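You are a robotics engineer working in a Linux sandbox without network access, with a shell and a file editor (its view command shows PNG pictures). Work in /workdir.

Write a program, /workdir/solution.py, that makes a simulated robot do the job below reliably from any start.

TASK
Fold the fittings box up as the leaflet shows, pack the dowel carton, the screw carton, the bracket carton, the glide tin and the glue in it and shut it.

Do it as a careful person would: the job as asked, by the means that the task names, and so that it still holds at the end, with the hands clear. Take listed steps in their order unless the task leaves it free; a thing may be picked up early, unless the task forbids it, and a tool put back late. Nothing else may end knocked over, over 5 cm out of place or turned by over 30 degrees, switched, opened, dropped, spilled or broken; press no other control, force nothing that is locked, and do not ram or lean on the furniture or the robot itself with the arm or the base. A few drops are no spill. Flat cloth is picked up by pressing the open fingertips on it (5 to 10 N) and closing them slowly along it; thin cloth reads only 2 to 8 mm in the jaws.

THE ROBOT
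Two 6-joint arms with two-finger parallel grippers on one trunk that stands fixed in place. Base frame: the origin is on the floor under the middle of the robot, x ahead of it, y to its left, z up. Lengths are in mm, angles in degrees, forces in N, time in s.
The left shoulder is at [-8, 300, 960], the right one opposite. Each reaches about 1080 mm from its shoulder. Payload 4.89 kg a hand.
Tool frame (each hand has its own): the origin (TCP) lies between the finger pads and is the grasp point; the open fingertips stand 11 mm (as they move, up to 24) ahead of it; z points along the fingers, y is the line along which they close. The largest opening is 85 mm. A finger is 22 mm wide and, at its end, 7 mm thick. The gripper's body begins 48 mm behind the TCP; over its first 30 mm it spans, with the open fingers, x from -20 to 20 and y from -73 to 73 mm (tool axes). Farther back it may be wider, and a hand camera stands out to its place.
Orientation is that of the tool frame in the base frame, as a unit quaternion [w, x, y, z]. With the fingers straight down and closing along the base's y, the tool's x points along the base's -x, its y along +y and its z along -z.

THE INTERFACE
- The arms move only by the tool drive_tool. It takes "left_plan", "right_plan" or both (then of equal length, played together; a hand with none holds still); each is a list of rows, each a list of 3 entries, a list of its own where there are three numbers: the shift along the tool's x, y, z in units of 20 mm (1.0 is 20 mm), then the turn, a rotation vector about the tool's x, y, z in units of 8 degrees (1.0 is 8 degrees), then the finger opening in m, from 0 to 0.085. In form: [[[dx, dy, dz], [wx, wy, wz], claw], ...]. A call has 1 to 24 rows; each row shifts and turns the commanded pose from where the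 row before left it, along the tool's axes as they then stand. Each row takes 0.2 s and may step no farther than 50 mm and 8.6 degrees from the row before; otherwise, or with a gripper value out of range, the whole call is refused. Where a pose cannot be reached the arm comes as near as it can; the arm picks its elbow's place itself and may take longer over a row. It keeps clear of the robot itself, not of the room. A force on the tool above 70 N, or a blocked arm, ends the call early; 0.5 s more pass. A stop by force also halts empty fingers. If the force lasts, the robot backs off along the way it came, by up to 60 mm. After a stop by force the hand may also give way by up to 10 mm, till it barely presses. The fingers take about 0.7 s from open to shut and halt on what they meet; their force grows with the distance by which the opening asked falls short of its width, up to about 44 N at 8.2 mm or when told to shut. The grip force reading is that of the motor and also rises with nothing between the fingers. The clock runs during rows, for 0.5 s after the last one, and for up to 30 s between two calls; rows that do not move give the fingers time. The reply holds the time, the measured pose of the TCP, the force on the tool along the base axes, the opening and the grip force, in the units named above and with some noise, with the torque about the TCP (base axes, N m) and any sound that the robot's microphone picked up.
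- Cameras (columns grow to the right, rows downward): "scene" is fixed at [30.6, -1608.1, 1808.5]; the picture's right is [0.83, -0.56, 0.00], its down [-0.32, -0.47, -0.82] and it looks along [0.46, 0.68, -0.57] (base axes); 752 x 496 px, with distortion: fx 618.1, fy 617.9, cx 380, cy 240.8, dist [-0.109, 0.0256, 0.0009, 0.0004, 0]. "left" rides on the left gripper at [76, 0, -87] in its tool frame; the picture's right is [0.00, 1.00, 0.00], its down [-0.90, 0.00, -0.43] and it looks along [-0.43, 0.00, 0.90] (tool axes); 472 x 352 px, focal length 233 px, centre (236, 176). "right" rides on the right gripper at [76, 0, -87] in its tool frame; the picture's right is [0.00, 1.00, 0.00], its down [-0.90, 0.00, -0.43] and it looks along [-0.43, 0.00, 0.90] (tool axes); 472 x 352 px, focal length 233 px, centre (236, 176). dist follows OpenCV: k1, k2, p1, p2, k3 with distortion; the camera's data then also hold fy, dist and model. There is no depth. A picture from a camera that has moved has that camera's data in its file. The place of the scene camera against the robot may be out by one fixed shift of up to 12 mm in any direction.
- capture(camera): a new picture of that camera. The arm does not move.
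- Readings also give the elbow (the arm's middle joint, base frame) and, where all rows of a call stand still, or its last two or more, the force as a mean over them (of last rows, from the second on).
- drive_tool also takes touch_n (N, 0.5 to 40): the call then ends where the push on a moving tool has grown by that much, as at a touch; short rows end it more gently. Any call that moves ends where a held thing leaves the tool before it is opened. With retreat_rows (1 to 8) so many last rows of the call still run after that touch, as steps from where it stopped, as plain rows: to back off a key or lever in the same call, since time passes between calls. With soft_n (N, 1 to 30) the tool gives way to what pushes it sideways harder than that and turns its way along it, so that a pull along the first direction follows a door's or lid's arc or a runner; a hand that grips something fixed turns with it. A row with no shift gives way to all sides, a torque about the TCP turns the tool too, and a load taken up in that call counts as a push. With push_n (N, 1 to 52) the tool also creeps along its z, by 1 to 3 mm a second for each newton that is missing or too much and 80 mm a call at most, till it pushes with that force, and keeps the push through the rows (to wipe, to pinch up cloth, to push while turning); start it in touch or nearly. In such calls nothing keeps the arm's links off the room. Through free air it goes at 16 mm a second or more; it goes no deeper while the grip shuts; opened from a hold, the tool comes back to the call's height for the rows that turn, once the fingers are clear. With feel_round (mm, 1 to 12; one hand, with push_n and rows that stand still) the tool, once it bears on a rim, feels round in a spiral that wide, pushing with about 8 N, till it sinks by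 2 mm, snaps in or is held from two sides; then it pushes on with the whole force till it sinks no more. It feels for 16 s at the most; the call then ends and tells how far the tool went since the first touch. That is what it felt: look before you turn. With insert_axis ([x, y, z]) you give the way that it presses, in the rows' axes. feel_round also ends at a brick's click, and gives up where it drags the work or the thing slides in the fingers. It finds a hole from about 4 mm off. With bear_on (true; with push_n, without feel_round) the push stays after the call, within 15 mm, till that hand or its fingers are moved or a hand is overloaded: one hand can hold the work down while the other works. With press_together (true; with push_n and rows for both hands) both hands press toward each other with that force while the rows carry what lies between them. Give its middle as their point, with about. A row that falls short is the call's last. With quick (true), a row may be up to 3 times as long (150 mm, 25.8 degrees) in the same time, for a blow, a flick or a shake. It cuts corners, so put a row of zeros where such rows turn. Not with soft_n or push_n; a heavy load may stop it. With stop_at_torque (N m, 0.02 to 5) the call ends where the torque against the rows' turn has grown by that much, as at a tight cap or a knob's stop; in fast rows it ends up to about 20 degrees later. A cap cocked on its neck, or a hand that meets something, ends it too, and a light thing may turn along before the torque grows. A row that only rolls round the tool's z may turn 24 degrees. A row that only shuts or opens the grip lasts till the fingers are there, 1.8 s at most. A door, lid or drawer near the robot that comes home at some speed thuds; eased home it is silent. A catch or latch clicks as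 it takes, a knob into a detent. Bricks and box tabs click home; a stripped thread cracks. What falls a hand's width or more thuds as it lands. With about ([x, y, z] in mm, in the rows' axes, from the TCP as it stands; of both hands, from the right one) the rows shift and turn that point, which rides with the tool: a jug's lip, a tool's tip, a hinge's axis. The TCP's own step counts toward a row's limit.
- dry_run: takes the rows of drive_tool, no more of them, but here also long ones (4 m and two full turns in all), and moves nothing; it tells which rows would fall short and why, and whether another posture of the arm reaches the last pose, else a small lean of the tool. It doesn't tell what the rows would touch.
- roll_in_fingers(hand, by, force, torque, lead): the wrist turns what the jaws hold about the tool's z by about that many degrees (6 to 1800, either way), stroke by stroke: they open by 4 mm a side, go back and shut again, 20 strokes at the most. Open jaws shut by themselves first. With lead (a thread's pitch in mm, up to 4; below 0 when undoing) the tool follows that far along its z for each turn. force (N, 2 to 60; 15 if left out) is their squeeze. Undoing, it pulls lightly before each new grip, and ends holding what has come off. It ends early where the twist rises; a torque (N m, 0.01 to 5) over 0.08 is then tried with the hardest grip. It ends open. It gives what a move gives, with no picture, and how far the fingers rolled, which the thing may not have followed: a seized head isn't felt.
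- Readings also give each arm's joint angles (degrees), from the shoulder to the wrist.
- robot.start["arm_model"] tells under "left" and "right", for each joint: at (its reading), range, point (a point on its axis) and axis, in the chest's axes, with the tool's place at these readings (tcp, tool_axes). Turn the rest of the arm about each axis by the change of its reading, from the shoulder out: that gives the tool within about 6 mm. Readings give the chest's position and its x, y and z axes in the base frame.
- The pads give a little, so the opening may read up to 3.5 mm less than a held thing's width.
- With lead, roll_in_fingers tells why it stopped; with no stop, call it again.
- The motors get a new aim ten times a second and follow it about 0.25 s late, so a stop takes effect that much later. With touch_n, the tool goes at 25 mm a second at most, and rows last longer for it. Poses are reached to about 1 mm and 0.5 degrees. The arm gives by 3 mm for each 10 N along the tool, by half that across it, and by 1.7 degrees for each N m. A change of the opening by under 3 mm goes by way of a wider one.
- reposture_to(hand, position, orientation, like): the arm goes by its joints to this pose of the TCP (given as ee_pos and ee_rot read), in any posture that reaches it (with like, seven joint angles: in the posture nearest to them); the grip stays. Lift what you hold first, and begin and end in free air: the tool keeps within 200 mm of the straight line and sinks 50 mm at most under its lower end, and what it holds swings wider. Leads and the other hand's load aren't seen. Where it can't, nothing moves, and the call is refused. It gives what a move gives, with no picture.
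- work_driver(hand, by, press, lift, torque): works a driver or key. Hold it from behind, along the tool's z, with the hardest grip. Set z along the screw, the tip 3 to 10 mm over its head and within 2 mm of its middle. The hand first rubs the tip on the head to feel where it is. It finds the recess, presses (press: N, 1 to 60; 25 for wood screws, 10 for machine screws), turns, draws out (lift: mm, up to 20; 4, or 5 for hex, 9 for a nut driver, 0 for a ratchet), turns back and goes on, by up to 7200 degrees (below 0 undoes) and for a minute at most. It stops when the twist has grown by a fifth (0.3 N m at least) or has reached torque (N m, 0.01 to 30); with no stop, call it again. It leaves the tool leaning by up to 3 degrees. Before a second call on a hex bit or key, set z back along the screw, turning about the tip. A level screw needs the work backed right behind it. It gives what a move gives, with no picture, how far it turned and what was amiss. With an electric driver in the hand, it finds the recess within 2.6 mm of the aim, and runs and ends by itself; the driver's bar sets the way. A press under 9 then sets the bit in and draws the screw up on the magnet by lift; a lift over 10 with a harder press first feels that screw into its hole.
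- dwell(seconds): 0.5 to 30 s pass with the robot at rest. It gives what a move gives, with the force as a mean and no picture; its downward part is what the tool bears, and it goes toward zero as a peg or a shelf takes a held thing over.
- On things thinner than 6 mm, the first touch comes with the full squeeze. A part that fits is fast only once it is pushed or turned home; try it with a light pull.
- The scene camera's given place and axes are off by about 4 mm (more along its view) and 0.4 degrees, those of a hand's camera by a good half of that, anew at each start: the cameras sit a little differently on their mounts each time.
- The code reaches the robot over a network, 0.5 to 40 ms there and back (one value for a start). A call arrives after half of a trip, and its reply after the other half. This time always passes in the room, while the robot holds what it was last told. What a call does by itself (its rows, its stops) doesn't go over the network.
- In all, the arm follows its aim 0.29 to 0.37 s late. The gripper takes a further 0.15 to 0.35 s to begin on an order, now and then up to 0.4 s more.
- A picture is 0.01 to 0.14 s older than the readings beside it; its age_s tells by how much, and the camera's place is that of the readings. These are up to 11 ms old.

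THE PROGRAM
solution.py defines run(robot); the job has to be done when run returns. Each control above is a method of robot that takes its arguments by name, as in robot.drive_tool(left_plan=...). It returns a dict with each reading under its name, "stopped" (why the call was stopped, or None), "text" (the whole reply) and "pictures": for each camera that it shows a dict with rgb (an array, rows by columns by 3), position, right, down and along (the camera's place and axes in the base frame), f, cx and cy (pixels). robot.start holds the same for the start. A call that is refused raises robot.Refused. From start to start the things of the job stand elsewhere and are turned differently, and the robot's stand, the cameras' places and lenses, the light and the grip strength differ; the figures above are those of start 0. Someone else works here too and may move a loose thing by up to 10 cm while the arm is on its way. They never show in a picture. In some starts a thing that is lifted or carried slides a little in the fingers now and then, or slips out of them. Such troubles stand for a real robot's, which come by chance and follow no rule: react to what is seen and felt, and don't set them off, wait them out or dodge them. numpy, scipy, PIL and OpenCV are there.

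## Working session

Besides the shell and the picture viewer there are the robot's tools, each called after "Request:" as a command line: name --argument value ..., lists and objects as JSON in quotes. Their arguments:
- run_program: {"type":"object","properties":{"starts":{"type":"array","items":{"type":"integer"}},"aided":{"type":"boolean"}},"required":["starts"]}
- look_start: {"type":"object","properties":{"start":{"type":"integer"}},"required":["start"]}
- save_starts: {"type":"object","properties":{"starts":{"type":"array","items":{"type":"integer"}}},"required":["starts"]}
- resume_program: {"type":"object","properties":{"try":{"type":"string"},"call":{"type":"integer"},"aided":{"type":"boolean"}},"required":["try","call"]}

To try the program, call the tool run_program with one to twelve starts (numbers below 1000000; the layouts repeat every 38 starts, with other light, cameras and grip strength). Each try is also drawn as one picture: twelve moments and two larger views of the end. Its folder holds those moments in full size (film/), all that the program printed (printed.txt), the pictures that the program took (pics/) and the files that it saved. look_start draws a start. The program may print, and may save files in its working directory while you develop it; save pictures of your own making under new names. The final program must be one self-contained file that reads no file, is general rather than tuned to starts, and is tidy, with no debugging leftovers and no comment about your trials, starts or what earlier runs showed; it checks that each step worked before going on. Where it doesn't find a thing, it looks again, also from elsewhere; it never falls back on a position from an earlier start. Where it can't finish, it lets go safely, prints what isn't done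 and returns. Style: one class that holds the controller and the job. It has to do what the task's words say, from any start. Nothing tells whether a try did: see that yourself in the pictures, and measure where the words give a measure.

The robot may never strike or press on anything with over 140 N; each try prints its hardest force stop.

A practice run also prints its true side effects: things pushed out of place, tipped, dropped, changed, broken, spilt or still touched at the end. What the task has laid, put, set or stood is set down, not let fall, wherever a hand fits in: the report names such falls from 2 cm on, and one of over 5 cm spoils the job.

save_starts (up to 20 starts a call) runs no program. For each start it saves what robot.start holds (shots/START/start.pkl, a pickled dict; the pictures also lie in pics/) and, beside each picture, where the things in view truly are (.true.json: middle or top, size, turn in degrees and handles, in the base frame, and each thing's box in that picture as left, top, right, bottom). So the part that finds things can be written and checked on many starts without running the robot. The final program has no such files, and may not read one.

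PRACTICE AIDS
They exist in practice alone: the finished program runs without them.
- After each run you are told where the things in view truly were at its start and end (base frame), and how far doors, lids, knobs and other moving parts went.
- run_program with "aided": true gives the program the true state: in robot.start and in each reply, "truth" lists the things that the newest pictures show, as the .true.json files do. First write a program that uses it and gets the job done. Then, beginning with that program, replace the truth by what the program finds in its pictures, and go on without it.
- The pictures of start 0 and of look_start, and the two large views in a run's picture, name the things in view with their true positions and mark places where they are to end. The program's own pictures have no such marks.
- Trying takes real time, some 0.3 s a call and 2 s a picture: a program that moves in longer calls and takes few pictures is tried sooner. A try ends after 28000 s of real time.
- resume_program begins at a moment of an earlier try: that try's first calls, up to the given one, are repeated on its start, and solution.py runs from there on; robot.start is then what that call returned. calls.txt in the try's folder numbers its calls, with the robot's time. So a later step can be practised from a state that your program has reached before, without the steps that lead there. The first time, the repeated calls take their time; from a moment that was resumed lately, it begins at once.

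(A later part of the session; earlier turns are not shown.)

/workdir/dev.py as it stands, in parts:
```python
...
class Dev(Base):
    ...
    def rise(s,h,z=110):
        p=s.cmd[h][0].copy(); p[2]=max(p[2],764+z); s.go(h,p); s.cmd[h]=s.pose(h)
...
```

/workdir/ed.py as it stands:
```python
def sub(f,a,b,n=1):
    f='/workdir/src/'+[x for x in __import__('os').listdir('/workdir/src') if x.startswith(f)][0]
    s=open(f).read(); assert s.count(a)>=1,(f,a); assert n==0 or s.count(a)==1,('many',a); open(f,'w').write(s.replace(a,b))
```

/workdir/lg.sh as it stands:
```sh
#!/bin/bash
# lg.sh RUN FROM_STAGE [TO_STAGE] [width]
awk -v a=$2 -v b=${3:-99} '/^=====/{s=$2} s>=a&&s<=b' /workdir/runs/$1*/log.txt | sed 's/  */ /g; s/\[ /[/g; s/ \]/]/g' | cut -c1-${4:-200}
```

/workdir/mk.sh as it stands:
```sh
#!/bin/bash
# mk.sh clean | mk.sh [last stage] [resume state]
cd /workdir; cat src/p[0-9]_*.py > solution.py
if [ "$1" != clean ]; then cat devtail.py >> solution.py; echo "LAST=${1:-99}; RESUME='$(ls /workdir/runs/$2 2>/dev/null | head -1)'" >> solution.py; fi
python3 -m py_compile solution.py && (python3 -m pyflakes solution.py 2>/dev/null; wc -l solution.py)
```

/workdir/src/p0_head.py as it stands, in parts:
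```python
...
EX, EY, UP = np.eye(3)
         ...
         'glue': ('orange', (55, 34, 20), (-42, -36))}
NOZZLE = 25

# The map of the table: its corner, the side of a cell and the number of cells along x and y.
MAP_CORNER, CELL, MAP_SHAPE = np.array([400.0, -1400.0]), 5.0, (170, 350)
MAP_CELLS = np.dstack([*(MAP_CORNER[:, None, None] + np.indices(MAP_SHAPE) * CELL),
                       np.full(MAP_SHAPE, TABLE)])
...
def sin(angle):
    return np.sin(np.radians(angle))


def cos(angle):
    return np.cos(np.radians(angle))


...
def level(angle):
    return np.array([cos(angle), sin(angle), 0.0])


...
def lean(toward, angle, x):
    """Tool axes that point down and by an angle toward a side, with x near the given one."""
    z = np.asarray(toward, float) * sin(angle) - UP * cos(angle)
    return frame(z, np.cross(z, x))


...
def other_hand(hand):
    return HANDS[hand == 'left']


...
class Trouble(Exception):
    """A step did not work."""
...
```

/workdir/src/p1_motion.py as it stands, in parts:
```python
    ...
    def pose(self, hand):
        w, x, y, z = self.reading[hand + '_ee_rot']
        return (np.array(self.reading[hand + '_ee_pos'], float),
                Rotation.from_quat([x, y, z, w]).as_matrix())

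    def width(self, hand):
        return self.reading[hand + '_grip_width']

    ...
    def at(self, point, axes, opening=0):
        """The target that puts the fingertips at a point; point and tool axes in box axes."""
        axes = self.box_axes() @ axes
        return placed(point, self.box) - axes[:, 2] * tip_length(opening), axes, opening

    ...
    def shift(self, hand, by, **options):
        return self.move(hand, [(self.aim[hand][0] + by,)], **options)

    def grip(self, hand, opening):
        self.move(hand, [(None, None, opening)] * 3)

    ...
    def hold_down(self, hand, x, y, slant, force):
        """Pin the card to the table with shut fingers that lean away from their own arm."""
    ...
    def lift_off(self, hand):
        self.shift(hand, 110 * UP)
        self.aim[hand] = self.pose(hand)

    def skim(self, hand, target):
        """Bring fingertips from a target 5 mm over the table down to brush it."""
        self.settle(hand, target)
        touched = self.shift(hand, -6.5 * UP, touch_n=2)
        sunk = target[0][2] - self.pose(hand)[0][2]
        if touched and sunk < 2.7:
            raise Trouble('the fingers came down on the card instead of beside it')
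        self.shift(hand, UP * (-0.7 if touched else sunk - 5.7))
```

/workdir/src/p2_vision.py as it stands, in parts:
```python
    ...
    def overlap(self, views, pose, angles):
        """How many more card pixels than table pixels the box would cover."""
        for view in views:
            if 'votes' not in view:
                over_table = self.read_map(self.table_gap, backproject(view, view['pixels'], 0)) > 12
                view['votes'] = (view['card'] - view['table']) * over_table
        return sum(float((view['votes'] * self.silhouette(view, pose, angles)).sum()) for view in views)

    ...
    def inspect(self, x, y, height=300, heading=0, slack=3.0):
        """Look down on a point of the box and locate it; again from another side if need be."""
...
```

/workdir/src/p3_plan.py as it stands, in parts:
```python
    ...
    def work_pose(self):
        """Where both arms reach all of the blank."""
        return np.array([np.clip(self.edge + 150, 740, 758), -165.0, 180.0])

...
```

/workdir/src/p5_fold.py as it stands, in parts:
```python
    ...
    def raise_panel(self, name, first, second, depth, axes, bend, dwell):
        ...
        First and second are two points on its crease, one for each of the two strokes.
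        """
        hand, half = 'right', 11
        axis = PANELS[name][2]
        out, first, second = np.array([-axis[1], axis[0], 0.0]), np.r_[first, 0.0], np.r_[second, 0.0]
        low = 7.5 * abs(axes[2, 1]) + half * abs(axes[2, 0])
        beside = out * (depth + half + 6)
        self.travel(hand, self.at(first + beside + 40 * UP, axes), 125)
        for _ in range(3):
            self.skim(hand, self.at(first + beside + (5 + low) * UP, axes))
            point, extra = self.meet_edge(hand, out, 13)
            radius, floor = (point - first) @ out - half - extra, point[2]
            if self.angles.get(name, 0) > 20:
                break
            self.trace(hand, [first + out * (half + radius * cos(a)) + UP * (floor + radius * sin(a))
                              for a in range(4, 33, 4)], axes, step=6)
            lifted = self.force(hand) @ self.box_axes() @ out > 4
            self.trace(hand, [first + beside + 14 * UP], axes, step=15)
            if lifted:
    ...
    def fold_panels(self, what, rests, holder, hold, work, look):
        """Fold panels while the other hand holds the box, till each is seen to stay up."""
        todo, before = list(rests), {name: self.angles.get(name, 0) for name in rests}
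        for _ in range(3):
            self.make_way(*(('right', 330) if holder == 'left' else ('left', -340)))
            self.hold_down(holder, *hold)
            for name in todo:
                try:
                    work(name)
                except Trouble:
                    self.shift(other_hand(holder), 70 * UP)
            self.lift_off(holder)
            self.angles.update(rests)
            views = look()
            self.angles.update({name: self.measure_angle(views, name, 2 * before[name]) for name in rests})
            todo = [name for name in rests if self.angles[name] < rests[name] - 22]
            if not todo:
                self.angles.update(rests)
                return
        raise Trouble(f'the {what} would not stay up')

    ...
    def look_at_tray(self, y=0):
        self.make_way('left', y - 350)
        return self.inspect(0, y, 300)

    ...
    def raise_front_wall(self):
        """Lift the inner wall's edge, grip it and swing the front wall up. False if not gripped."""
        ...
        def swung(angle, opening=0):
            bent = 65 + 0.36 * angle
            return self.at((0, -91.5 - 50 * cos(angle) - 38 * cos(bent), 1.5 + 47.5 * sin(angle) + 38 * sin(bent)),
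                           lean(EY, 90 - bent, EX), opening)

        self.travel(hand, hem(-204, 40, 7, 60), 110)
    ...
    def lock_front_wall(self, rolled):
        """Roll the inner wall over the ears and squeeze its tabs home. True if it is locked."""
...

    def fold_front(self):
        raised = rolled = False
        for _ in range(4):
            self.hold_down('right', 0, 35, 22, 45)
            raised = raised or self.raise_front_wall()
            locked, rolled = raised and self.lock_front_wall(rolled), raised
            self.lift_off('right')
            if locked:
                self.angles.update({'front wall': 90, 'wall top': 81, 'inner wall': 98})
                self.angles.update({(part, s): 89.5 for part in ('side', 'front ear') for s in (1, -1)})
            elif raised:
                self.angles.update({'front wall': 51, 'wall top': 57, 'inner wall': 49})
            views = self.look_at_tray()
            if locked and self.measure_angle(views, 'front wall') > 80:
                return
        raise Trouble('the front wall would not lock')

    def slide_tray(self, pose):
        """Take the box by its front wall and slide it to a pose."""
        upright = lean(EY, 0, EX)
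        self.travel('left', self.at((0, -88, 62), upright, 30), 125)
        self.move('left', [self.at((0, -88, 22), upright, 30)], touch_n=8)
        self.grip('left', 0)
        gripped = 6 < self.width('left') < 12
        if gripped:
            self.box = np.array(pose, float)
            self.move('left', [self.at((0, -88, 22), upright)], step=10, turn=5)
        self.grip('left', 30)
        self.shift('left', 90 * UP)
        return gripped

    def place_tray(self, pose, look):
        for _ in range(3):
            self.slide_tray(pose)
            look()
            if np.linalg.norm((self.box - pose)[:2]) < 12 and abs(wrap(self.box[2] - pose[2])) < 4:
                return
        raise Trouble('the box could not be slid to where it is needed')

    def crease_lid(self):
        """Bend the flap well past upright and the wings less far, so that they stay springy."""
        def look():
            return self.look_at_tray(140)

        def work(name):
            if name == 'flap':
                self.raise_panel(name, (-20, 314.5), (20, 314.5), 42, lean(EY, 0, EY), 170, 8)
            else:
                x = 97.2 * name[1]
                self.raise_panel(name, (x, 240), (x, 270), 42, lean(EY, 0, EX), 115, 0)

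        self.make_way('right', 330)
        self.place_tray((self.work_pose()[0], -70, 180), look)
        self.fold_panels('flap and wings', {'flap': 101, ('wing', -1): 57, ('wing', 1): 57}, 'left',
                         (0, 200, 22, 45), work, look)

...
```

```bash
cd /workdir; ./lg.sh 053 7 7 260 | sed 's/fold_front.//; s/Rbe81 Lbe73//' | tail -n +6; cat runs/053*/stops.txt
```

```text
189 399s hold_down/bear_down R[0.3 35. 5.9] F[11.7 -0.3 43.8] w0.0 | 756 -157 182 Rs88 Ls83 Rfe79 Lfe75  
190 400s hold_down/bear_down R[0.3 35.1 5.9] F[5.1 -0.6 45.2] w0.0 | 756 -157 182 Rs88 Ls83 Rfe79 Lfe75  
191 403s raise_front_wall L[1.1 -173.8 44.5] F[0. 0.1 -0.2] w59.8 (r[5 -1 46]z5.9) | 757 -157 182 Rs88 Ls83 Rfe79 Lfe75  
192 404s raise_front_wall/skim L[1.9 -175.7 9.6] F[0.7 0.3 0.1] w59.8 (r[5 -2 46]z5.9) | 757 -157 182 Rs88 Ls83 Rfe79 Lfe75  
193 405s raise_front_wall/skim L[-0.7 -173.7 8.2] F[0.1 -0.4 -0.4] w59.8 (r[6 -2 45]z5.9) | 757 -157 182 Rs88 Ls83 Rfe79 Lfe75  
194 406s raise_front_wall/skim L[-1.3 -173.7 4.] F[-0.2 1. 1.2] w59.8 (r[4 -2 46]z5.9) | 757 -157 182 Rs88 Ls83 Rfe79 Lfe75  TOUCH
195 407s raise_front_wall/skim L[-1.2 -173.4 3.9] F[-0.9 -0.7 2.9] w59.8 (r[6 -1 44]z5.9) | 757 -157 182 Rs88 Ls83 Rfe79 Lfe75  
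196 409s raise_front_wall L[0.1 -165.8 3.8] F[-0.7 -1.6 2.3] w60.3 (r[5 -1 46]z5.9) | 757 -157 182 Rs88 Ls83 Rfe79 Lfe75  TOUCH
197 409s raise_front_wall L[-0.3 -164.9 3.7] F[2.7 -10. -0.6] w61.1 (r[5 -2 44]z5.9) | 757 -157 182 Rs88 Ls83 Rfe79 Lfe75  
198 413s raise_front_wall L[-1.1 -143.6 45.5] F[3.5 -11. 7.] w61.6 (r[4 1 44]z6.0) | 757 -158 181 Rs88 Ls83 Rfe79 Lfe75  wt35 iw18 
199 415s raise_front_wall L[-0.6 -172.9 6.] F[0.3 -0.2 0.6] w59.7 (r[4 0 44]z6.0) | 757 -158 181 Rs88 Ls83 Rfe79 Lfe75  wt13 iw4 
200 418s raise_front_wall L[-2. -139.8 36.3] F[0.8 -6.5 2.] w60.8 (r[4 0 44]z6.0) | 757 -158 181 Rs88 Ls83 Rfe79 Lfe75  fw2 wt39 iw17 
201 420s raise_front_wall L[-0.9 -154. 35.] F[-0.8 5.1 0.3] w2.9 (r[5 1 46]z6.0) | 757 -158 181 Rs88 Ls83 Rfe79 Lfe75  fw11 wt36 iw16 
202 423s raise_front_wall L[-0.8 -86.1 86.1] F[3. -3.5 -10.8] w2.9 (r[2 0 45]z7.5) | 758 -158 181 Rs84 Ls80 Rfe89 Lfe89  fw88 wt8 bw2 
203 426s raise_front_wall L[-1. -124.1 115.7] F[0.4 0.3 -0.3] w30.1 (r[2 -1 45]z6.1) | 758 -158 181 Rs84 Ls80 Rfe80 Lfe76  fw43 wt17 iw6 
204 428s lock_front_wall L[-1.6 -193.8 60.6] F[-0.4 0.8 -0.3] w0.0 (r[2 0 45]z6.1) | 758 -158 181 Rs84 Ls80 Rfe80 Lfe76  fw43 wt17 iw6 
205 434s lock_front_wall L[-1.1 -55.4 61.4] F[-0.4 2.5 6.9] w0.0 (r[3 1 44]z6.1) | 758 -158 181 Rs83 Ls83 Rfe103 Lfe104  fw92 wt60 iw18 
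206 436s lock_front_wall L[-1.2 -75.4 51.8] F[-1. 0.4 7.2] w42.6 (r[1 -1 45]z6.1) | 758 -158 181 Rs86 Ls86 Rfe99 Lfe98  fw91 wt70 iw24 
207 437s lock_front_wall L[-1.1 -72.2 41.6] F[-1.8 -0.5 4.5] w40.5 (r[1 0 44]z6.1) | 758 -158 181 Rs89 Ls89 Rfe94 Lfe94  fw91 wt84 iw25 
208 439s lock_front_wall L[-0.6 -73.3 32.4] F[0.4 1.3 6.] w38.6 (r[2 0 45]z6.1) | 758 -158 181 Rs90 Ls90 Rfe92 Lfe92  fw90 wt98 iw26 
209 440s lock_front_wall L[-0.8 -74.7 22.6] F[-1.3 2.4 2.1] w34.8 (r[2 -1 45]z6.1) | 758 -158 181 Rs90 Ls90 Rfe90 Lfe90  fw90 wt98 iw39 
210 442s lock_front_wall L[-0.8 -74.7 20.7] F[-0.5 2.9 1.1] w37.4 (r[3 0 46]z6.1) | 758 -158 181 Rs90 Ls90 Rfe90 Lfe90  fw88 wt96 iw41 stopped in row 3 (left hand): the held thing left the tool; the comman
211 444s lock_front_wall L[-0.2 -77.5 10.5] F[-0.7 3.9 0.] w33.5 (r[2 0 45]z6.1) | 758 -158 181 Rs90 Ls90 Rfe90 Lfe90  fw89 wt97 iw54 
212 445s lock_front_wall L[-0.1 -78.5 4.1] F[0.2 3.1 0.8] w33.4 (r[2 -1 45]z6.1) | 758 -158 181 Rs90 Ls90 Rfe90 Lfe90  fw89 wt97 iw57 
213 446s lock_front_wall L[0.2 -79.5 2.7] F[-0.9 8.4 -1.4] w26.8 (r[2 -1 45]z6.1) | 758 -158 181 Rs90 Ls90 Rfe90 Lfe90  fw89 wt97 iw62 
214 447s lock_front_wall L[-0. -84.7 4.1] F[1.8 0.6 2.5] w15.2 (r[1 0 44]z6.1) | 758 -158 181 Rs90 Ls90 Rfe90 Lfe90  fw89 wt71 iw103 
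215 449s lock_front_wall L[-0.4 -88.2 5.6] F[0.3 -0.2 -0.4] w12.5 (r[2 -1 44]z6.1) | 758 -158 181 Rs90 Ls90 Rfe90 Lfe90  fw90 wt79 iw100 stopped in row 3 (left hand): the held thing left the tool; the comman
216 450s lock_front_wall L[-0.7 -87.3 5.5] F[0.1 -2.9 -1.6] w9.8 (r[1 0 44]z6.1) | 758 -158 181 Rs90 Ls90 Rfe90 Lfe90  fw90 wt80 iw100 heard: click, click
217 452s lock_front_wall L[-0.5 -87.5 5.5] F[-4.1 2.2 -0.1] w9.2 (r[2 -1 45]z6.1) | 758 -158 181 Rs90 Ls90 Rfe90 Lfe90  fw90 wt81 iw100 
218 454s lock_front_wall L[-0.7 -87.8 99.9] F[0.3 0.1 0.9] w30.1 (r[1 -1 44]z6.1) | 758 -158 181 Rs90 Ls90 Rfe90 Lfe90  fw90 wt81 iw98 
219 455s lift_off R[2.2 36. 94.5] F[0. 0. 0.] w0.0 | 758 -158 181 Rs90 Ls90 Rfe90 Lfe90  fw90 wt81 iw98 
220 458s look_at_tray/make_way L[17. -350.1 148.2] F[-0.3 0.1 -0.6] w0.0 | 758 -158 181 Rs90 Ls90 Rfe90 Lfe90  fw90 wt81 iw98 
221 463s look_at_tray/inspect R[11.7 -2.3 275.4] F[-0.9 0.4 -0.3] w0.0 | 758 -158 181 Rs90 Ls90 Rfe90 Lfe90  fw90 wt81 iw98 
222 LOOK right look_at_tray inspect
 = fit_box n=228 
 = locate True [757.7 -157.8 181.3] err[-0.3 0.2 0.3]
 = measure_angle front wall 90.0
--- 210
time: 441.6
left_ee_pos: [754.9, -81.9, 783.7]
left_ee_rot: [0.003, -0.011, 1.0, -0.004]
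left_wrist_force: [0.6, -2.9, 1.1]
left_torque: [-0.07, -0.03, 0.0]
left_grip_width: 37.4
left_grasp_force: 1.7
left_joint angles: [26.7, 62.4, 0.0, 47.4, 110.2, 89.6, 28.0]
left_elbow: [394.5, 245.2, 1158.8]
right_ee_pos: [757.6, -201.7, 768.5]
right_ee_rot: [-0.142, 0.705, -0.683, -0.13]
right_wrist_force: [-2.5, -0.1, 46.0]
right_still pressing with: 45
right_torque: [-0.08, 0.06, -0.01]
right_grip_width: 0.0
right_grasp_force: 26.0
right_joint angles: [-0.6, 46.0, 0.0, 86.4, 132.7, 67.9, -92.3]
right_elbow: [365.9, -414.5, 1254.1]
left joints allow a turn about the tool's z of: [200.0, -140.0]
chest position: [-1.1, 0.3, 960.2]
chest axes: [[1.0, 0.0, 0.0014], [0.0, 1.0, -0.0003], [-0.0014, 0.0003, 1.0]]
stopped in row 3 (left hand): the held thing left the tool; the commanded pose is now the measured one
--- 215
time: 449.2
left_ee_pos: [754.3, -68.6, 770.1]
left_ee_rot: [-0.001, -0.013, 1.0, 0.002]
left_wrist_force: [-0.3, 0.2, -0.4]
left_mean force: [-0.68, -0.32, -1.63]
left_torque: [0.0, -0.01, 0.0]
left_grip_width: 12.5
left_grasp_force: 1.8
left_joint angles: [26.1, 62.4, 0.0, 49.4, 111.5, 90.1, 27.5]
left_elbow: [393.3, 247.1, 1157.3]
right_ee_pos: [757.6, -201.6, 768.5]
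right_ee_rot: [-0.141, 0.705, -0.683, -0.13]
right_wrist_force: [-1.7, 0.5, 44.4]
right_mean force: [-1.63, 0.75, 44.39]
right_still pressing with: 45
right_torque: [-0.02, -0.01, 0.03]
right_grip_width: 0.0
right_grasp_force: 25.6
right_joint angles: [-0.6, 46.0, 0.0, 86.4, 132.7, 67.9, -92.3]
right_elbow: [365.9, -414.5, 1254.1]
left joints allow a turn about the tool's z of: [200.0, -140.0]
chest position: [-0.9, 0.3, 960.2]
chest axes: [[1.0, 0.0, 0.0012], [0.0, 1.0, -0.0003], [-0.0012, 0.0003, 1.0]]
stopped in row 3 (left hand): the held thing left the tool; the commanded pose is now the measured one
```

```bash
cd /workdir; cat > /tmp/e.py <<'E'
from ed import sub
sub('p5','''            bent = 65 + 0.36 * angle
            return self.at((0, -91.5 - 50 * cos(angle) - 38 * cos(bent), 1.5 + 47.5 * sin(angle) + 38 * sin(bent)),
                           lean(EY, 90 - bent, EX), opening)
''','''            bent, held = 65 + 0.36 * angle, 38 - angle / 16
            point = (0, -91.5 - 50 * cos(angle) - held * cos(bent), 1.5 + 47.5 * sin(angle) + held * sin(bent))
            return self.at(point, lean(EY, 90 - bent, EX), opening)
''')
s=open('/workdir/src/p5_fold.py').read()
a=s.index('    def fold_front(self):'); b=s.index('    def slide_tray')
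sub('p5',s[a:b],'''    def fold_front(self):
        def shape(state):
            return {**self.angles, **dict(zip(('front wall', 'wall top', 'inner wall'), FRONT_STATES[state]))}

        state = 'flat'
        for _ in range(5):
            self.hold_down('right', 0, 35, 22, 40)
            try:
                if state == 'flat' and self.raise_front_wall():
                    state = 'raised'
                if state != 'flat':
                    state = 'locked' if self.lock_front_wall(state != 'raised') else 'rolled'
            except Trouble:
                self.withdraw('left')
            self.lift_off('right')
            self.angles, felt = shape(state), state
            views = self.look_at_tray()
            state = max(FRONT_STATES, key=lambda state: self.overlap(views, self.box, shape(state)))
            if felt == state == 'locked':
                self.angles.update({(part, s): 89.5 for part in ('side', 'front ear') for s in (1, -1)})
                return
        raise Trouble('the front wall would not lock')

''')
sub('p5','''                    self.shift(other_hand(holder), 70 * UP)
''','''                    self.withdraw(other_hand(holder))
''')
sub('p1','''    def skim(self''','''    def withdraw(self, hand):
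        """Let go of the card, wherever the hand has stopped, and rise."""
        self.aim[hand] = self.pose(hand)
        if self.width(hand) > 1:
            self.grip(hand, min(85, self.width(hand) + 14))
        self.lift_off(hand)

    def skim(self''')
sub('p0','''NOZZLE = 25
''','''NOZZLE = 25

# The angles of the front wall, the wall top and the inner wall on the way to being locked.
FRONT_STATES = {'flat': (0, 10, 3), 'raised': (42, 17, 6), 'rolled': (51, 57, 49), 'locked': (90, 81, 98)}
''')
E
python3 /tmp/e.py; ./mk.sh 99 '050*/state7.pkl'
```

```text
1685 solution.py
```

Request:
resume_program --try "050_start10" --call 183 --aided true

```text
start 10: the program ran to its end; ended at 740 s after 198 calls; force stops 0; side effects: none; picture: runs/054_start10/film.png
truly, at the start (base frame, mm): fittings box middle [769.0, -367.0, 741.0], turned 175.0 degrees; dowel carton middle [642.0, -113.0, 753.0], turned 96.0 degrees; fittings box inside top [769.0, -368.0, 743.0], turned 175.0 degrees; screw carton middle [662.0, -17.0, 752.0], turned 71.0 degrees; bracket carton middle [939.0, -176.0, 754.0], turned 30.0 degrees; glide tin middle [781.0, -107.0, 751.0], turned 172.0 degrees; glue middle [837.0, -16.0, 750.0], turned -42.0 degrees; fittings box right side middle [642.0, -356.0, 741.0], turned to 0.0 degrees (shut 90.0, open 0.0); fittings box right back ear middle [632.0, -471.0, 741.0], turned to 0.0 degrees (shut 90.0, open 0.0); fittings box right front ear middle [653.0, -238.0, 741.0], turned to -0.0 degrees (shut 90.0, open 0.0); fittings box right lid wing middle [632.0, -587.0, 741.0], turned to 0.0 degrees (shut 90.0, open 0.0); fittings box back wall middle [758.0, -483.0, 741.0], turned to -0.0 degrees (shut 90.0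, open 0.0); fittings box front wall middle [779.0, -250.0, 741.0], turned to -0.0 degrees (shut 90.0, open 0.0); fittings box wall top middle [781.0, -222.0, 741.0], turned to -0.0 degrees (shut 90.0, open 0.0); fittings box inner wall middle [784.0, -194.0, 741.0], turned to -0.0 degrees (shut 90.0, open 0.0); fittings box lid middle [749.0, -594.0, 741.0], turned to 0.0 degrees (shut 90.0, open 0.0)
truly, at the end (base frame, mm): fittings box middle [744.0, -67.0, 742.0], turned -180.0 degrees; dowel carton middle [740.0, -875.0, 753.0], turned -33.0 degrees; fittings box inside top [744.0, -69.0, 743.0], turned -180.0 degrees; screw carton middle [646.0, -851.0, 752.0], turned -37.0 degrees; bracket carton middle [647.0, -947.0, 754.0], turned -41.0 degrees; glide tin middle [741.0, -964.0, 751.0], turned 105.0 degrees; glue middle [823.0, -843.0, 750.0], turned -29.0 degrees; fittings box wall top middle [743.0, 21.0, 792.0], turned to 80.6 degrees (shut 90.0, open 0.0); fittings box front wall middle [743.0, 24.0, 767.0], turned to 89.5 degrees (shut 90.0, open 0.0); fittings box inner wall middle [744.0, 17.0, 768.0], turned to 98.5 degrees (shut 90.0, open 0.0); fittings box lid flap middle [746.0, -379.0, 762.0], turned to 99.5 degrees (shut 90.0, open 0.0); fittings box right side middle [642.0, -68.0, 767.0], turned to 89.8 degrees (shut 90.0, open 0.0); fittings box left front ear middle [816.0, 21.0, 767.0], turned to 89.6 degrees (shut 90.0, open 0.0); fittings box right lid wing middle [636.0, -300.0, 756.0], turned to 49.7 degrees (shut 90.0, open 0.0)
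truly, parts that move: fittings box right side turns from 90 (shut) to 0 (open) degrees: 0 at the start, 0 to 90 on the way, 89.8 at the end; fittings box right back ear turns from 90 (shut) to 0 (open) degrees: 0 at the start, 0 to 81.4 on the way, 81.1 at the end; fittings box right front ear turns from 90 (shut) to 0 (open) degrees: -0 at the start, -0 to 102.6 on the way, 89.6 at the end; fittings box right lid wing turns from 90 (shut) to 0 (open) degrees: 0 at the start, 0 to 110.7 on the way, 49.7 at the end; fittings box back wall turns from 90 (shut) to 0 (open) degrees: -0 at the start, -0.2 to 0.3 on the way, -0.1 at the end; fittings box front wall turns from 90 (shut) to 0 (open) degrees: -0 at the start, -0.1 to 91.8 on the way, 89.5 at the end; fittings box wall top turns from 90 (shut) to 0 (open) degrees: -0 at the start, -0 to 97.8 on the way, 80.6 at the end; fittings box inner wall turns from 90 (shut) to 0 (open) degrees: -0 at the start, -0 to 109.2 on the way, 98.5 at the end
[7:184@390s] [8:221@464s] Stopped: the flap and wings would not stay up.
Not done: crease the flap and the wings; raise the back wall; turn the box; pack the fittings; shut the box.
```

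```bash
cd /workdir; ./lg.sh 054 7 7 200 | grep "swung\|raise_front_wall L" | tail -3;  ./lg.sh 054 8 8 220 | grep -v "hold_down" | sed 's/Rs90 Ls90 Rfe90 Lfe90//; s/Rbe8. Lbe7. fw.. wt8. iw9.//; s/work.raise_panel/rp/; s/raise_panel.//' | head -90
```

```text
201 420s fold_front/raise_front_wall L[-0. -154.5 35.8] F[-2.3 4.9 0.7] w3.0 (r[2 1 39]z5.9) | 757 -157 182 Rs88 Ls83 Rfe79 Lfe75 Rbe81 Lbe73 fw12 wt35 iw17 
202 424s fold_front/raise_front_wall L[0.4 -87.4 79.7] F[1.3 -4.2 -6.8] w3.0 (r[1 0 39]z5.9) | 757 -157 182 Rs84 Ls80 Rfe90 Lfe90 Rbe81 Lbe73 fw90 wt8 
203 427s fold_front/raise_front_wall L[0.6 -123.7 116.2] F[0.6 -0.4 0.2] w30.1 (r[2 1 40]z5.9) | 757 -157 182 Rs84 Ls80 Rfe80 Lfe76 Rbe81 Lbe73 fw44 wt16 iw6 
===== 8 crease the flap and the wings call 221
222 467s crease_lid/make_way R[22.5 331.2 145.1] F[-0.8 0. -0.1] w0.0 | 756 -157 182 Rs90 Rfe90 Lfe90 Rbe81 Lbe73 fw90 wt78 iw101 
223 470s place_tray/slide_tray L[-0.8 -90.2 60.8] F[-1.2 -0.1 0.4] w30.0 | 756 -157 182  Rbe81 Lbe73 fw90 wt78 iw101 
224 473s place_tray/slide_tray L[-0.9 -91.3 22.] F[1.3 -0.1 -1.3] w30.0 | 756 -157 182  Rbe81 Lbe73 fw90 wt78 iw101 
225 475s place_tray/slide_tray L[-0.9 -91.2 21.2] F[0.3 -0. 1.2] w9.6 | 756 -154 182  Rbe81 Lbe73 fw90 wt79 iw101 
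226 477s place_tray/slide_tray L[1.4 -89.6 21.2] F[-0.3 0.1 -0.2] w9.6 | 743 -69 180  Rbe81 Lbe73 fw90 wt79 iw101 
227 479s place_tray/slide_tray L[1. -89.5 21.4] F[-1.1 -0.3 -1.] w30.6 | 743 -68 180   
228 480s place_tray/slide_tray L[2.2 -88.2 111.9] F[-0.4 -0.2 0.5] w30.6 | 743 -68 180   
229 482s look_at_tray/make_way L[19.9 -211.3 144.5] F[-0.6 0.2 -0.2] w0.0 | 743 -68 180  Rbe81 fw90 wt80 iw99 
230 485s look_at_tray/inspect R[10.4 140.8 274.3] F[0.3 0.7 0.5] w0.0 | 743 -68 180   
231 LOOK right look_at_tray inspect
 = fit_box n=274 
 = locate True [743.4 -68.8 180.1] err[0.4 -0.8 0.1]
232 488s fold_panels/make_way R[21.8 331.5 144.8] F[0.5 0.1 0.] w0.0 | 743 -68 180  Rbe81 fw90 wt80 iw99 
239 504s rp (l[5 -1 45]z6.3) R[-18. 374. 37.1] F[0.2 -0.3 0.1] w0.0 | 744 -69 180 Rs90 Ls90 Rfe90  
240 505s skim (l[4 -1 44]z6.2) R[-18.4 374.2 1.6] F[0.9 0.3 -0.1] w0.0 | 744 -69 180 Rs90 Ls90 Rfe90  
241 506s skim (l[4 0 45]z6.2) R[-19.3 373.2 5.1] F[-0.9 -0.9 0.6] w0.0 | 744 -69 180 Rs90 Ls90 Rfe90  
242 508s skim (l[4 0 45]z6.2) R[-19.1 372.8 -0.4] F[1. 0.8 -0.9] w0.0 | 744 -69 180 Rs90 Ls90 Rfe90  TOUCH heard: click, click
243 508s skim (l[4 0 44]z6.2) R[-19.2 373.1 -0.3] F[1. -0.3 -0.1] w0.0 | 744 -69 180 Rs90 Ls90 Rfe90  
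244 510s meet_edge (l[4 0 45]z6.3) R[-19.8 367.3 -0.] F[-0.2 1.9 -0.2] w0.0 | 744 -69 180 Rs90 Ls90 Rfe90  TOUCH
245 510s meet_edge (l[4 0 45]z6.3) R[-19.6 367.3 -0.2] F[2.2 6.8 1.3] w0.0 | 744 -69 180 Rs90 Ls90 Rfe90  
246 511s meet_edge (l[4 0 44]z6.3) R[-19.6 367.2 -0.2] F[0.5 10.6 0.9] w0.0 | 744 -69 180 Rs90 Ls90 Rfe90  
247 513s rp (l[4 -1 44]z6.2) R[-19.6 362. 20.4] F[2.2 12.9 2.] w0.0 | 744 -68 180 Rs90 Ls90 Rfe90  flap29 
248 514s rp (l[4 -1 45]z6.2) R[-19.2 372.7 13.7] F[-0.7 -0.3 -0.4] w0.0 | 744 -68 180 Rs90 Ls90 Rfe90  flap9 
249 516s rp (l[4 0 44]z6.2) R[20.7 373.1 1.7] F[0.2 -0.1 -0.3] w0.0 | 744 -68 180 Rs90 Ls90 Rfe90  flap9 
250 517s meet_edge (l[2 0 44]z6.2) R[20.5 366.6 2.] F[-0.6 0.9 0.3] w0.0 | 744 -68 180 Rs90 Ls90 Rfe90  flap10 TOUCH
251 518s meet_edge (l[2 -1 45]z6.2) R[20.5 366.5 2.1] F[1.5 7.2 0.7] w0.0 | 744 -68 180 Rs90 Ls90 Rfe90  flap10 
252 523s rp (l[1 -1 45]z6.2) R[18.9 293.3 10.2] F[-2.3 -0.7 3.9] w0.0 | 744 -68 180 Rs90 Ls90 Rfe90  flap166 
253 531s rp L[1.1 199.8 6.2] F[1.4 -0.7 44.2] w0.0 R[19.1 293.3 9.9] F[-1.7 0. 3.5] w0.0 | 744 -68 180 Rs90 Ls90 Rfe90  flap167 
254 534s rp (l[1 -1 43]z6.2) R[20.4 361.5 99.3] F[-0. -0.1 0.7] w0.0 | 744 -68 180 Rs90 Ls90 Rfe90  flap100 
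255 538s rp (l[1 -2 45]z6.2) R[-156.7 240.5 41.6] F[0.4 0.6 -0.4] w0.0 | 744 -68 180 Rs90 Ls90  flap100 
256 540s skim (l[1 -1 44]z6.2) R[-153.7 240.5 5.7] F[1.2 -0. -0.5] w0.0 | 744 -68 180 Rs90 Ls90  flap100 
257 541s skim (l[2 0 44]z6.2) R[-157. 240.3 4.5] F[0.1 0.4 0.3] w0.0 | 744 -68 180 Rs90 Ls90  flap100 
258 542s skim (l[1 0 43]z6.2) R[-157.7 239.9 -0.4] F[-0.4 -0.1 0.3] w0.0 | 744 -68 180 Rs90 Ls90  flap100 TOUCH
259 543s skim (l[1 1 44]z6.2) R[-158. 239.9 -0.4] F[0.3 1.4 2.3] w0.0 | 744 -68 180 Rs90 Ls90  flap100 
260 544s meet_edge (l[1 -1 45]z6.2) R[-150.6 239.1 -0.1] F[0.2 -1.5 2.5] w0.0 | 744 -68 180 Rs90 Ls90  flap100 TOUCH
261 545s meet_edge (l[2 0 45]z6.2) R[-150.3 239.3 -0.] F[-10.7 -2.6 0.7] w0.0 | 744 -68 180 Rs90 Ls90  flap100 
262 547s rp (l[2 0 44]z6.2) R[-145.7 239.4 19.6] F[-10.8 -4.9 -0.2] w0.0 | 744 -69 180 Rs90 Ls90  flap100 Lw28 
263 548s rp (l[2 0 44]z6.2) R[-157. 241.1 12.8] F[-0.2 -0.5 0.4] w0.0 | 744 -69 180 Rs90 Ls90  flap100 Lw8 
264 549s rp (l[1 -1 44]z6.2) R[-156.9 270.9 0.9] F[0. 0.6 0.1] w0.0 | 744 -69 180 Rs90 Ls90  flap100 Lw8 
265 551s meet_edge (l[2 0 45]z6.2) R[-150. 271.2 0.8] F[-1.2 0.8 -0.2] w0.0 | 744 -69 180 Rs90 Ls90  flap100 Lw10 TOUCH
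266 552s meet_edge (l[2 -1 44]z6.2) R[-149.9 271. 1.7] F[-3.7 -1. 0.4] w0.0 | 744 -69 180 Rs90 Ls90  flap100 Lw10 
267 552s meet_edge (l[2 -1 44]z6.2) R[-149.6 271.1 2.5] F[-8.2 0.8 1.] w0.0 | 744 -69 180 Rs90 Ls90  flap100 Lw11 
268 556s rp (l[3 0 45]z6.2) R[-97.3 269.4 32.9] F[-3.5 -0.8 1.6] w0.0 | 744 -69 180 Rs90 Ls90  flap100 Lw112 
269 558s rp (l[1 1 45]z6.2) R[-143.4 270. 100.3] F[0.6 0.6 0.1] w0.0 | 744 -69 180 Rs90 Ls90  flap100 Lw56 
270 562s rp (l[3 0 45]z6.2) R[156.8 239.2 39.] F[-0. -0.2 -0.3] w0.0 | 744 -69 180 Rs90 Ls90 Rfe90  flap100 Lw56 
271 563s skim (l[2 0 44]z6.2) R[155.8 239.8 4.6] F[0.1 -0.2 0.9] w0.0 | 744 -69 180 Rs90 Ls90 Rfe90  flap100 Lw56 
272 564s skim (l[3 -1 44]z6.2) R[155.6 238.8 -1.8] F[-0.1 1. 0.3] w0.0 | 744 -69 180 Rs90 Ls90 Rfe90  flap100 Lw56 
273 565s skim (l[2 -1 43]z6.2) R[156.3 239.6 -1.] F[-1. 0.8 -0.4] w0.0 | 744 -69 180 Rs90 Ls90 Rfe90  flap100 Lw56 
274 566s meet_edge (l[2 0 44]z6.2) R[155.5 239. -1.] F[0.8 0.6 0.5] w0.0 | 744 -69 180 Rs90 Ls90 Rfe90  flap100 Lw56 TOUCH
275 567s meet_edge (l[1 0 44]z6.2) R[155.5 239. -0.9] F[10. 2.3 1.] w0.0 | 744 -69 180 Rs90 Ls90 Rfe90  flap100 Lw56 
276 569s rp (l[1 -1 44]z6.2) R[146.2 240.2 22.3] F[-0. -0.9 0.8] w0.0 | 744 -69 180 Rs90 Ls90 Rfe90  flap100 Lw56 
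277 570s rp (l[1 0 45]z6.2) R[156.6 239.9 15.3] F[0.5 0.3 -0.1] w0.0 | 744 -69 180 Rs90 Ls90 Rfe90  flap100 Lw56 
278 571s skim (l[2 0 44]z6.2) R[157.3 239.7 5.4] F[0. 0.6 -0.2] w0.0 | 744 -69 180 Rs90 Ls90 Rfe90  flap100 Lw56 
279 572s skim (l[1 0 45]z6.2) R[155.9 239.7 4.3] F[-0.1 -0.5 -0.1] w0.0 | 744 -69 180 Rs90 Ls90 Rfe90  flap100 Lw56 
280 574s skim (l[1 0 45]z6.2) R[155.9 240.1 -0.8] F[0.3 0.2 -1.2] w0.0 | 744 -69 180 Rs90 Ls90 Rfe90  flap100 Lw56 TOUCH
281 574s skim (l[1 -1 45]z6.2) R[155.9 240.1 -0.8] F[-0.6 -0.1 -0.3] w0.0 | 744 -69 180 Rs90 Ls90 Rfe90  flap100 Lw56 
282 575s meet_edge (l[1 0 45]z6.2) R[155.5 239.7 -1.2] F[2.6 -2.2 0.1] w0.0 | 744 -69 180 Rs90 Ls90 Rfe90  flap100 Lw56 TOUCH
283 576s meet_edge (l[1 0 44]z6.2) R[155.6 239.8 -0.8] F[10.3 0.1 3.4] w0.0 | 744 -69 180 Rs90 Ls90 Rfe90  flap100 Lw56 
284 578s rp (l[2 -1 45]z6.2) R[145.5 240.1 23.] F[-0.3 1.1 -0.7] w0.0 | 744 -69 180 Rs90 Ls90 Rfe90  flap100 Lw56 
285 579s rp (l[2 0 44]z6.2) R[155.2 240.5 15.1] F[0.1 -0.4 -0.4] w0.0 | 744 -69 180 Rs90 Ls90 Rfe90  flap100 Lw56 
286 580s skim (l[0 1 44]z6.2) R[155.2 239.8 5.3] F[-0.1 0.9 0.2] w0.0 | 744 -69 180 Rs90 Ls90 Rfe90  flap100 Lw56 
287 582s skim (l[1 -1 44]z6.2) R[156.4 240.2 4.9] F[-0. -0.6 0.6] w0.0 | 744 -69 180 Rs90 Ls90 Rfe90  flap100 Lw56 
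288 582s skim (l[2 -1 44]z6.2) R[156.9 240.2 -1.3] F[0.1 -0. 0.2] w0.0 | 744 -69 180 Rs90 Ls90 Rfe90  flap100 Lw56 
289 583s skim (l[1 0 45]z6.2) R[157.1 240.3 -0.5] F[-0. -0.7 -0.8] w0.0 | 744 -69 180 Rs90 Ls90 Rfe90  flap100 Lw56 
290 584s meet_edge (l[1 -1 43]z6.2) R[155.6 240.4 -1.1] F[1.3 0.9 -0.7] w0.0 | 744 -69 180 Rs90 Ls90 Rfe90  flap100 Lw56 TOUCH
291 585s meet_edge (l[1 -1 44]z6.2) R[155.6 240.4 -1.] F[9.7 1.9 0.3] w0.0 | 744 -69 180 Rs90 Ls90 Rfe90  flap100 Lw56 
292 586s meet_edge (l[0 0 44]z6.2) R[155.5 240.4 -1.] F[12.6 3.9 3.6] w0.0 | 744 -69 180 Rs90 Ls90 Rfe90  flap100 Lw56 
293 588s rp (l[1 0 44]z6.2) R[145.1 240.6 21.7] F[-0.4 -0.1 -1.1] w0.0 | 744 -69 180 Rs90 Ls90 Rfe90  flap100 Lw56 
294 589s rp (l[2 0 45]z6.2) R[156.5 241.1 13.8] F[-0.1 -0.4 0.1] w0.0 | 744 -69 180 Rs90 Ls90 Rfe90  flap100 Lw56 
295 590s rp (l[1 -1 45]z6.2) R[156.6 269.3 0.3] F[-0.4 -0.2 -0.2] w0.0 | 744 -69 180 Rs90 Ls90 Rfe90  flap100 Lw56 
296 592s meet_edge (l[1 -1 44]z6.2) R[149.3 269.3 0.6] F[-0.4 1.2 -1.] w0.0 | 744 -69 180 Rs90 Ls90 Rfe90  flap100 Lw56 TOUCH
297 592s meet_edge (l[1 0 44]z6.2) R[149. 269.4 1.] F[5.8 0.2 1.5] w0.0 | 744 -69 180 Rs90 Ls90 Rfe90  flap100 Lw56 
298 593s meet_edge (l[0 0 44]z6.2) R[149. 269.4 0.7] F[10.4 -0.2 2.1] w0.0 | 744 -69 180 Rs90 Ls90 Rfe90  flap100 Lw56 
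299 597s rp (l[-2 2 44]z6.2) R[91.3 270.3 39.8] F[-2.4 -1.7 17.5] w0.0 | 744 -69 180 Rs90 Ls90 Rfe90  flap100 Rw111 Lw56 
300 600s rp (l[-1 0 43]z6.2) R[143.6 270.3 100.9] F[-0.2 0. 0.5] w0.0 | 744 -69 180 Rs90 Ls90 Rfe90  flap100 Rw50 Lw56 
301 601s fold_panels/lift_off L[5.8 196.2 86.3] F[0.5 -0.3 0.] w0.0 | 743 -68 180 Rs90 Ls90 Rfe90  flap100 Rw50 Lw56 
302 604s look_at_tray/make_way L[18.8 -210.2 146.1] F[-0.4 -0.3 0.1] w0.0 | 743 -68 180  Rbe81 fw90 wt80 iw98 flap100 Rw50 Lw56 
303 608s look_at_tray/inspect R[9.9 141.8 277.5] F[-0.9 -0.5 -0.5] w0.0 | 743 -68 180   Rw50 Lw56 
304 LOOK right look_at_tray inspect
 = fit_box n=243 ('wing', 1):53
 = locate True [743.7 -68.9 180.2] err[0.7 -0.9 0.2]
 = measure_angle flap 101.0
 = measure_angle ('wing', -1) 6.0
 = measure_angle ('wing', 1) 51.0
305 611s fold_panels/make_way R[18.9 331. 148.1] F[-0.3 -0.6 -0.1] w0.0 | 743 -68 180  Rbe81 fw90 wt80 iw98 flap100 Rw50 Lw56 
312 625s rp (l[4 0 46]z6.2) R[-157.6 243.2 42.9] F[-0.7 0. -0.1] w0.0 | 744 -68 180 Rs90 Ls90  flap100 Rw50 Lw56 
313 627s skim (l[4 -1 45]z6.2) R[-158.3 241.8 7.4] F[-0.6 -0.7 -0.3] w0.0 | 744 -68 180 Rs90 Ls90  flap100 Rw50 Lw56 
314 629s skim (l[4 0 45]z6.2) R[-156.2 239.6 4.6] F[-0. -0.5 -0.2] w0.0 | 744 -68 180 Rs90 Ls90  flap100 Rw50 Lw56 
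315 630s skim (l[3 0 45]z6.2) R[-156.4 239.4 -0.2] F[0.1 -1.2 0.7] w0.0 | 744 -68 180 Rs90 Ls90  flap100 Rw50 Lw56 TOUCH
```

```bash
cd /workdir; cat > /tmp/e.py <<'E'
from ed import sub
sub('p5','''        for _ in range(3):
            self.skim(hand, self.at(first + beside + (5 + low) * UP, axes))
''','''        for spare in (0, 1.5, 0.7):
            self.skim(hand, self.at(first + beside + (5 + low) * UP, axes), spare)
''')
sub('p1','''    def skim(self, hand, target):
        """Bring fingertips from a target 5 mm over the table down to brush it."""
''','''    def skim(self, hand, target, spare=0):
        """Bring fingertips from a target 5 mm over the table down to brush it, or its level."""
''')
sub('p1',"self.shift(hand, UP * (-0.7 if touched else sunk - 5.7))","self.shift(hand, UP * (spare + (-0.7 if touched and sunk < 5.6 else sunk - 4.9)))")
sub('p5','''            return self.look_at_tray(140)
''','''            return self.look_at_tray(140) + self.inspect(-170, 200, 260)
''')
sub('p5',"self.place_tray((self.work_pose()[0], -70, 180), look)","self.place_tray((self.work_pose()[0], -70, 180), lambda: self.look_at_tray(140))")
E
python3 /tmp/e.py; ./mk.sh 99 '054*/state8.pkl'; grep -h "skim.*TOUCH" runs/05[0-4]*/log.txt | grep -v "hold" | sed 's/.*skim *//; s/(.*) //; s/|.*//' | awk '{printf "%s; ", $0} END{print ""}' | sed 's/F\[[^]]*\]//g; s/  */ /g' | cut -c1-1800
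```

```text
1685 solution.py
R[-168.6 -20.1 0.8] w0.1 ; L[ -1.2 -173.3 4. ] w60.2 ; L[ -1. -174.5 4.1] w60.7 ; L[ -0.9 -174.8 4.2] w60.1 ; L[ -1.5 -174.1 4. ] w60.4 ; L[ -1.3 -173.7 4. ] w59.8 ; L[ -0.4 -173.8 4.1] w59.9 ; R[-19.1 372.8 -0.4] w0.0 ; R[-157.7 239.9 -0.4] w0.0 ; R[155.9 240.1 -0.8] w0.0 ; R[-156.4 239.4 -0.2] w0.0 ; R[-157.4 239.8 -0.5] w0.0 ; R[-156.5 239.8 -0.2] w0.0 ; R[-157.2 240. -0.4] w0.0 ; R[-157.1 240.2 -0.4] w0.0 ; R[-156.5 240.6 -0.4] w0.0 ; 
```

Request:
resume_program --try "054_start10" --call 221 --aided true

```text
start 10: the program ran to its end; ended at 670 s after 97 calls; force stops 0; side effects: none; picture: runs/055_start10/film.png
truly, at the start (base frame, mm): fittings box middle [769.0, -367.0, 741.0], turned 175.0 degrees; dowel carton middle [642.0, -113.0, 753.0], turned 96.0 degrees; fittings box inside top [769.0, -368.0, 743.0], turned 175.0 degrees; screw carton middle [662.0, -17.0, 752.0], turned 71.0 degrees; bracket carton middle [939.0, -176.0, 754.0], turned 30.0 degrees; glide tin middle [781.0, -107.0, 751.0], turned 172.0 degrees; glue middle [837.0, -16.0, 750.0], turned -42.0 degrees; fittings box right side middle [642.0, -356.0, 741.0], turned to 0.0 degrees (shut 90.0, open 0.0); fittings box right back ear middle [632.0, -471.0, 741.0], turned to 0.0 degrees (shut 90.0, open 0.0); fittings box right front ear middle [653.0, -238.0, 741.0], turned to -0.0 degrees (shut 90.0, open 0.0); fittings box right lid wing middle [632.0, -587.0, 741.0], turned to 0.0 degrees (shut 90.0, open 0.0); fittings box back wall middle [758.0, -483.0, 741.0], turned to -0.0 degrees (shut 90.0, open 0.0); fittings box front wall middle [779.0, -250.0, 741.0], turned to -0.0 degrees (shut 90.0, open 0.0); fittings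 box wall top middle [781.0, -222.0, 741.0], turned to -0.0 degrees (shut 90.0, open 0.0); fittings box inner wall middle [784.0, -194.0, 741.0], turned to -0.0 degrees (shut 90.0, open 0.0); fittings box lid middle [749.0, -594.0, 741.0], turned to 0.0 degrees (shut 90.0, open 0.0)
truly, at the end (base frame, mm): fittings box middle [743.0, -67.0, 741.0], turned -180.0 degrees; dowel carton middle [740.0, -875.0, 753.0], turned -33.0 degrees; fittings box inside top [743.0, -69.0, 743.0], turned -180.0 degrees; screw carton middle [646.0, -851.0, 752.0], turned -37.0 degrees; bracket carton middle [647.0, -947.0, 754.0], turned -41.0 degrees; glide tin middle [741.0, -964.0, 751.0], turned 105.0 degrees; glue middle [823.0, -843.0, 750.0], turned -29.0 degrees; fittings box wall top middle [743.0, 21.0, 792.0], turned to 80.6 degrees (shut 90.0, open 0.0); fittings box front wall middle [743.0, 24.0, 767.0], turned to 89.5 degrees (shut 90.0, open 0.0); fittings box inner wall middle [743.0, 17.0, 768.0], turned to 98.5 degrees (shut 90.0, open 0.0); fittings box lid flap middle [743.0, -277.0, 922.0], turned to 99.2 degrees (shut 90.0, open 0.0); fittings box right side middle [641.0, -68.0, 767.0], turned to 89.9 degrees (shut 90.0, open 0.0); fittings box left front ear middle [815.0, 21.0, 767.0], turned to 89.6 degrees (shut 90.0, open 0.0); fittings box right lid wing middle [636.0, -237.0, 854.0], turned to 56.5 degrees (shut 90.0, open 0.0); fittings box lid middle [743.0, -248.0, 842.0], turned to 21.8 degrees (shut 90.0, open 0.0)
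truly, parts that move: fittings box right side turns from 90 (shut) to 0 (open) degrees: 0 at the start, 0 to 90 on the way, 89.9 at the end; fittings box right back ear turns from 90 (shut) to 0 (open) degrees: 0 at the start, 0 to 159.3 on the way, 91.2 at the end; fittings box right front ear turns from 90 (shut) to 0 (open) degrees: -0 at the start, -0 to 102.6 on the way, 89.6 at the end; fittings box right lid wing turns from 90 (shut) to 0 (open) degrees: 0 at the start, 0 to 111.6 on the way, 56.5 at the end; fittings box back wall turns from 90 (shut) to 0 (open) degrees: -0 at the start, -0.2 to 83.9 on the way, 34.5 at the end; fittings box front wall turns from 90 (shut) to 0 (open) degrees: -0 at the start, -0.1 to 91.8 on the way, 89.5 at the end; fittings box wall top turns from 90 (shut) to 0 (open) degrees: -0 at the start, -0 to 97.8 on the way, 80.6 at the end; fittings box inner wall turns from 90 (shut) to 0 (open) degrees: -0 at the start, -0 to 109.2 on the way, 98.5 at the end
[8:222@465s] [9:293@597s] Stopped: a pose was out of reach.
Not done: raise the back wall; turn the box; pack the fittings; shut the box.
```

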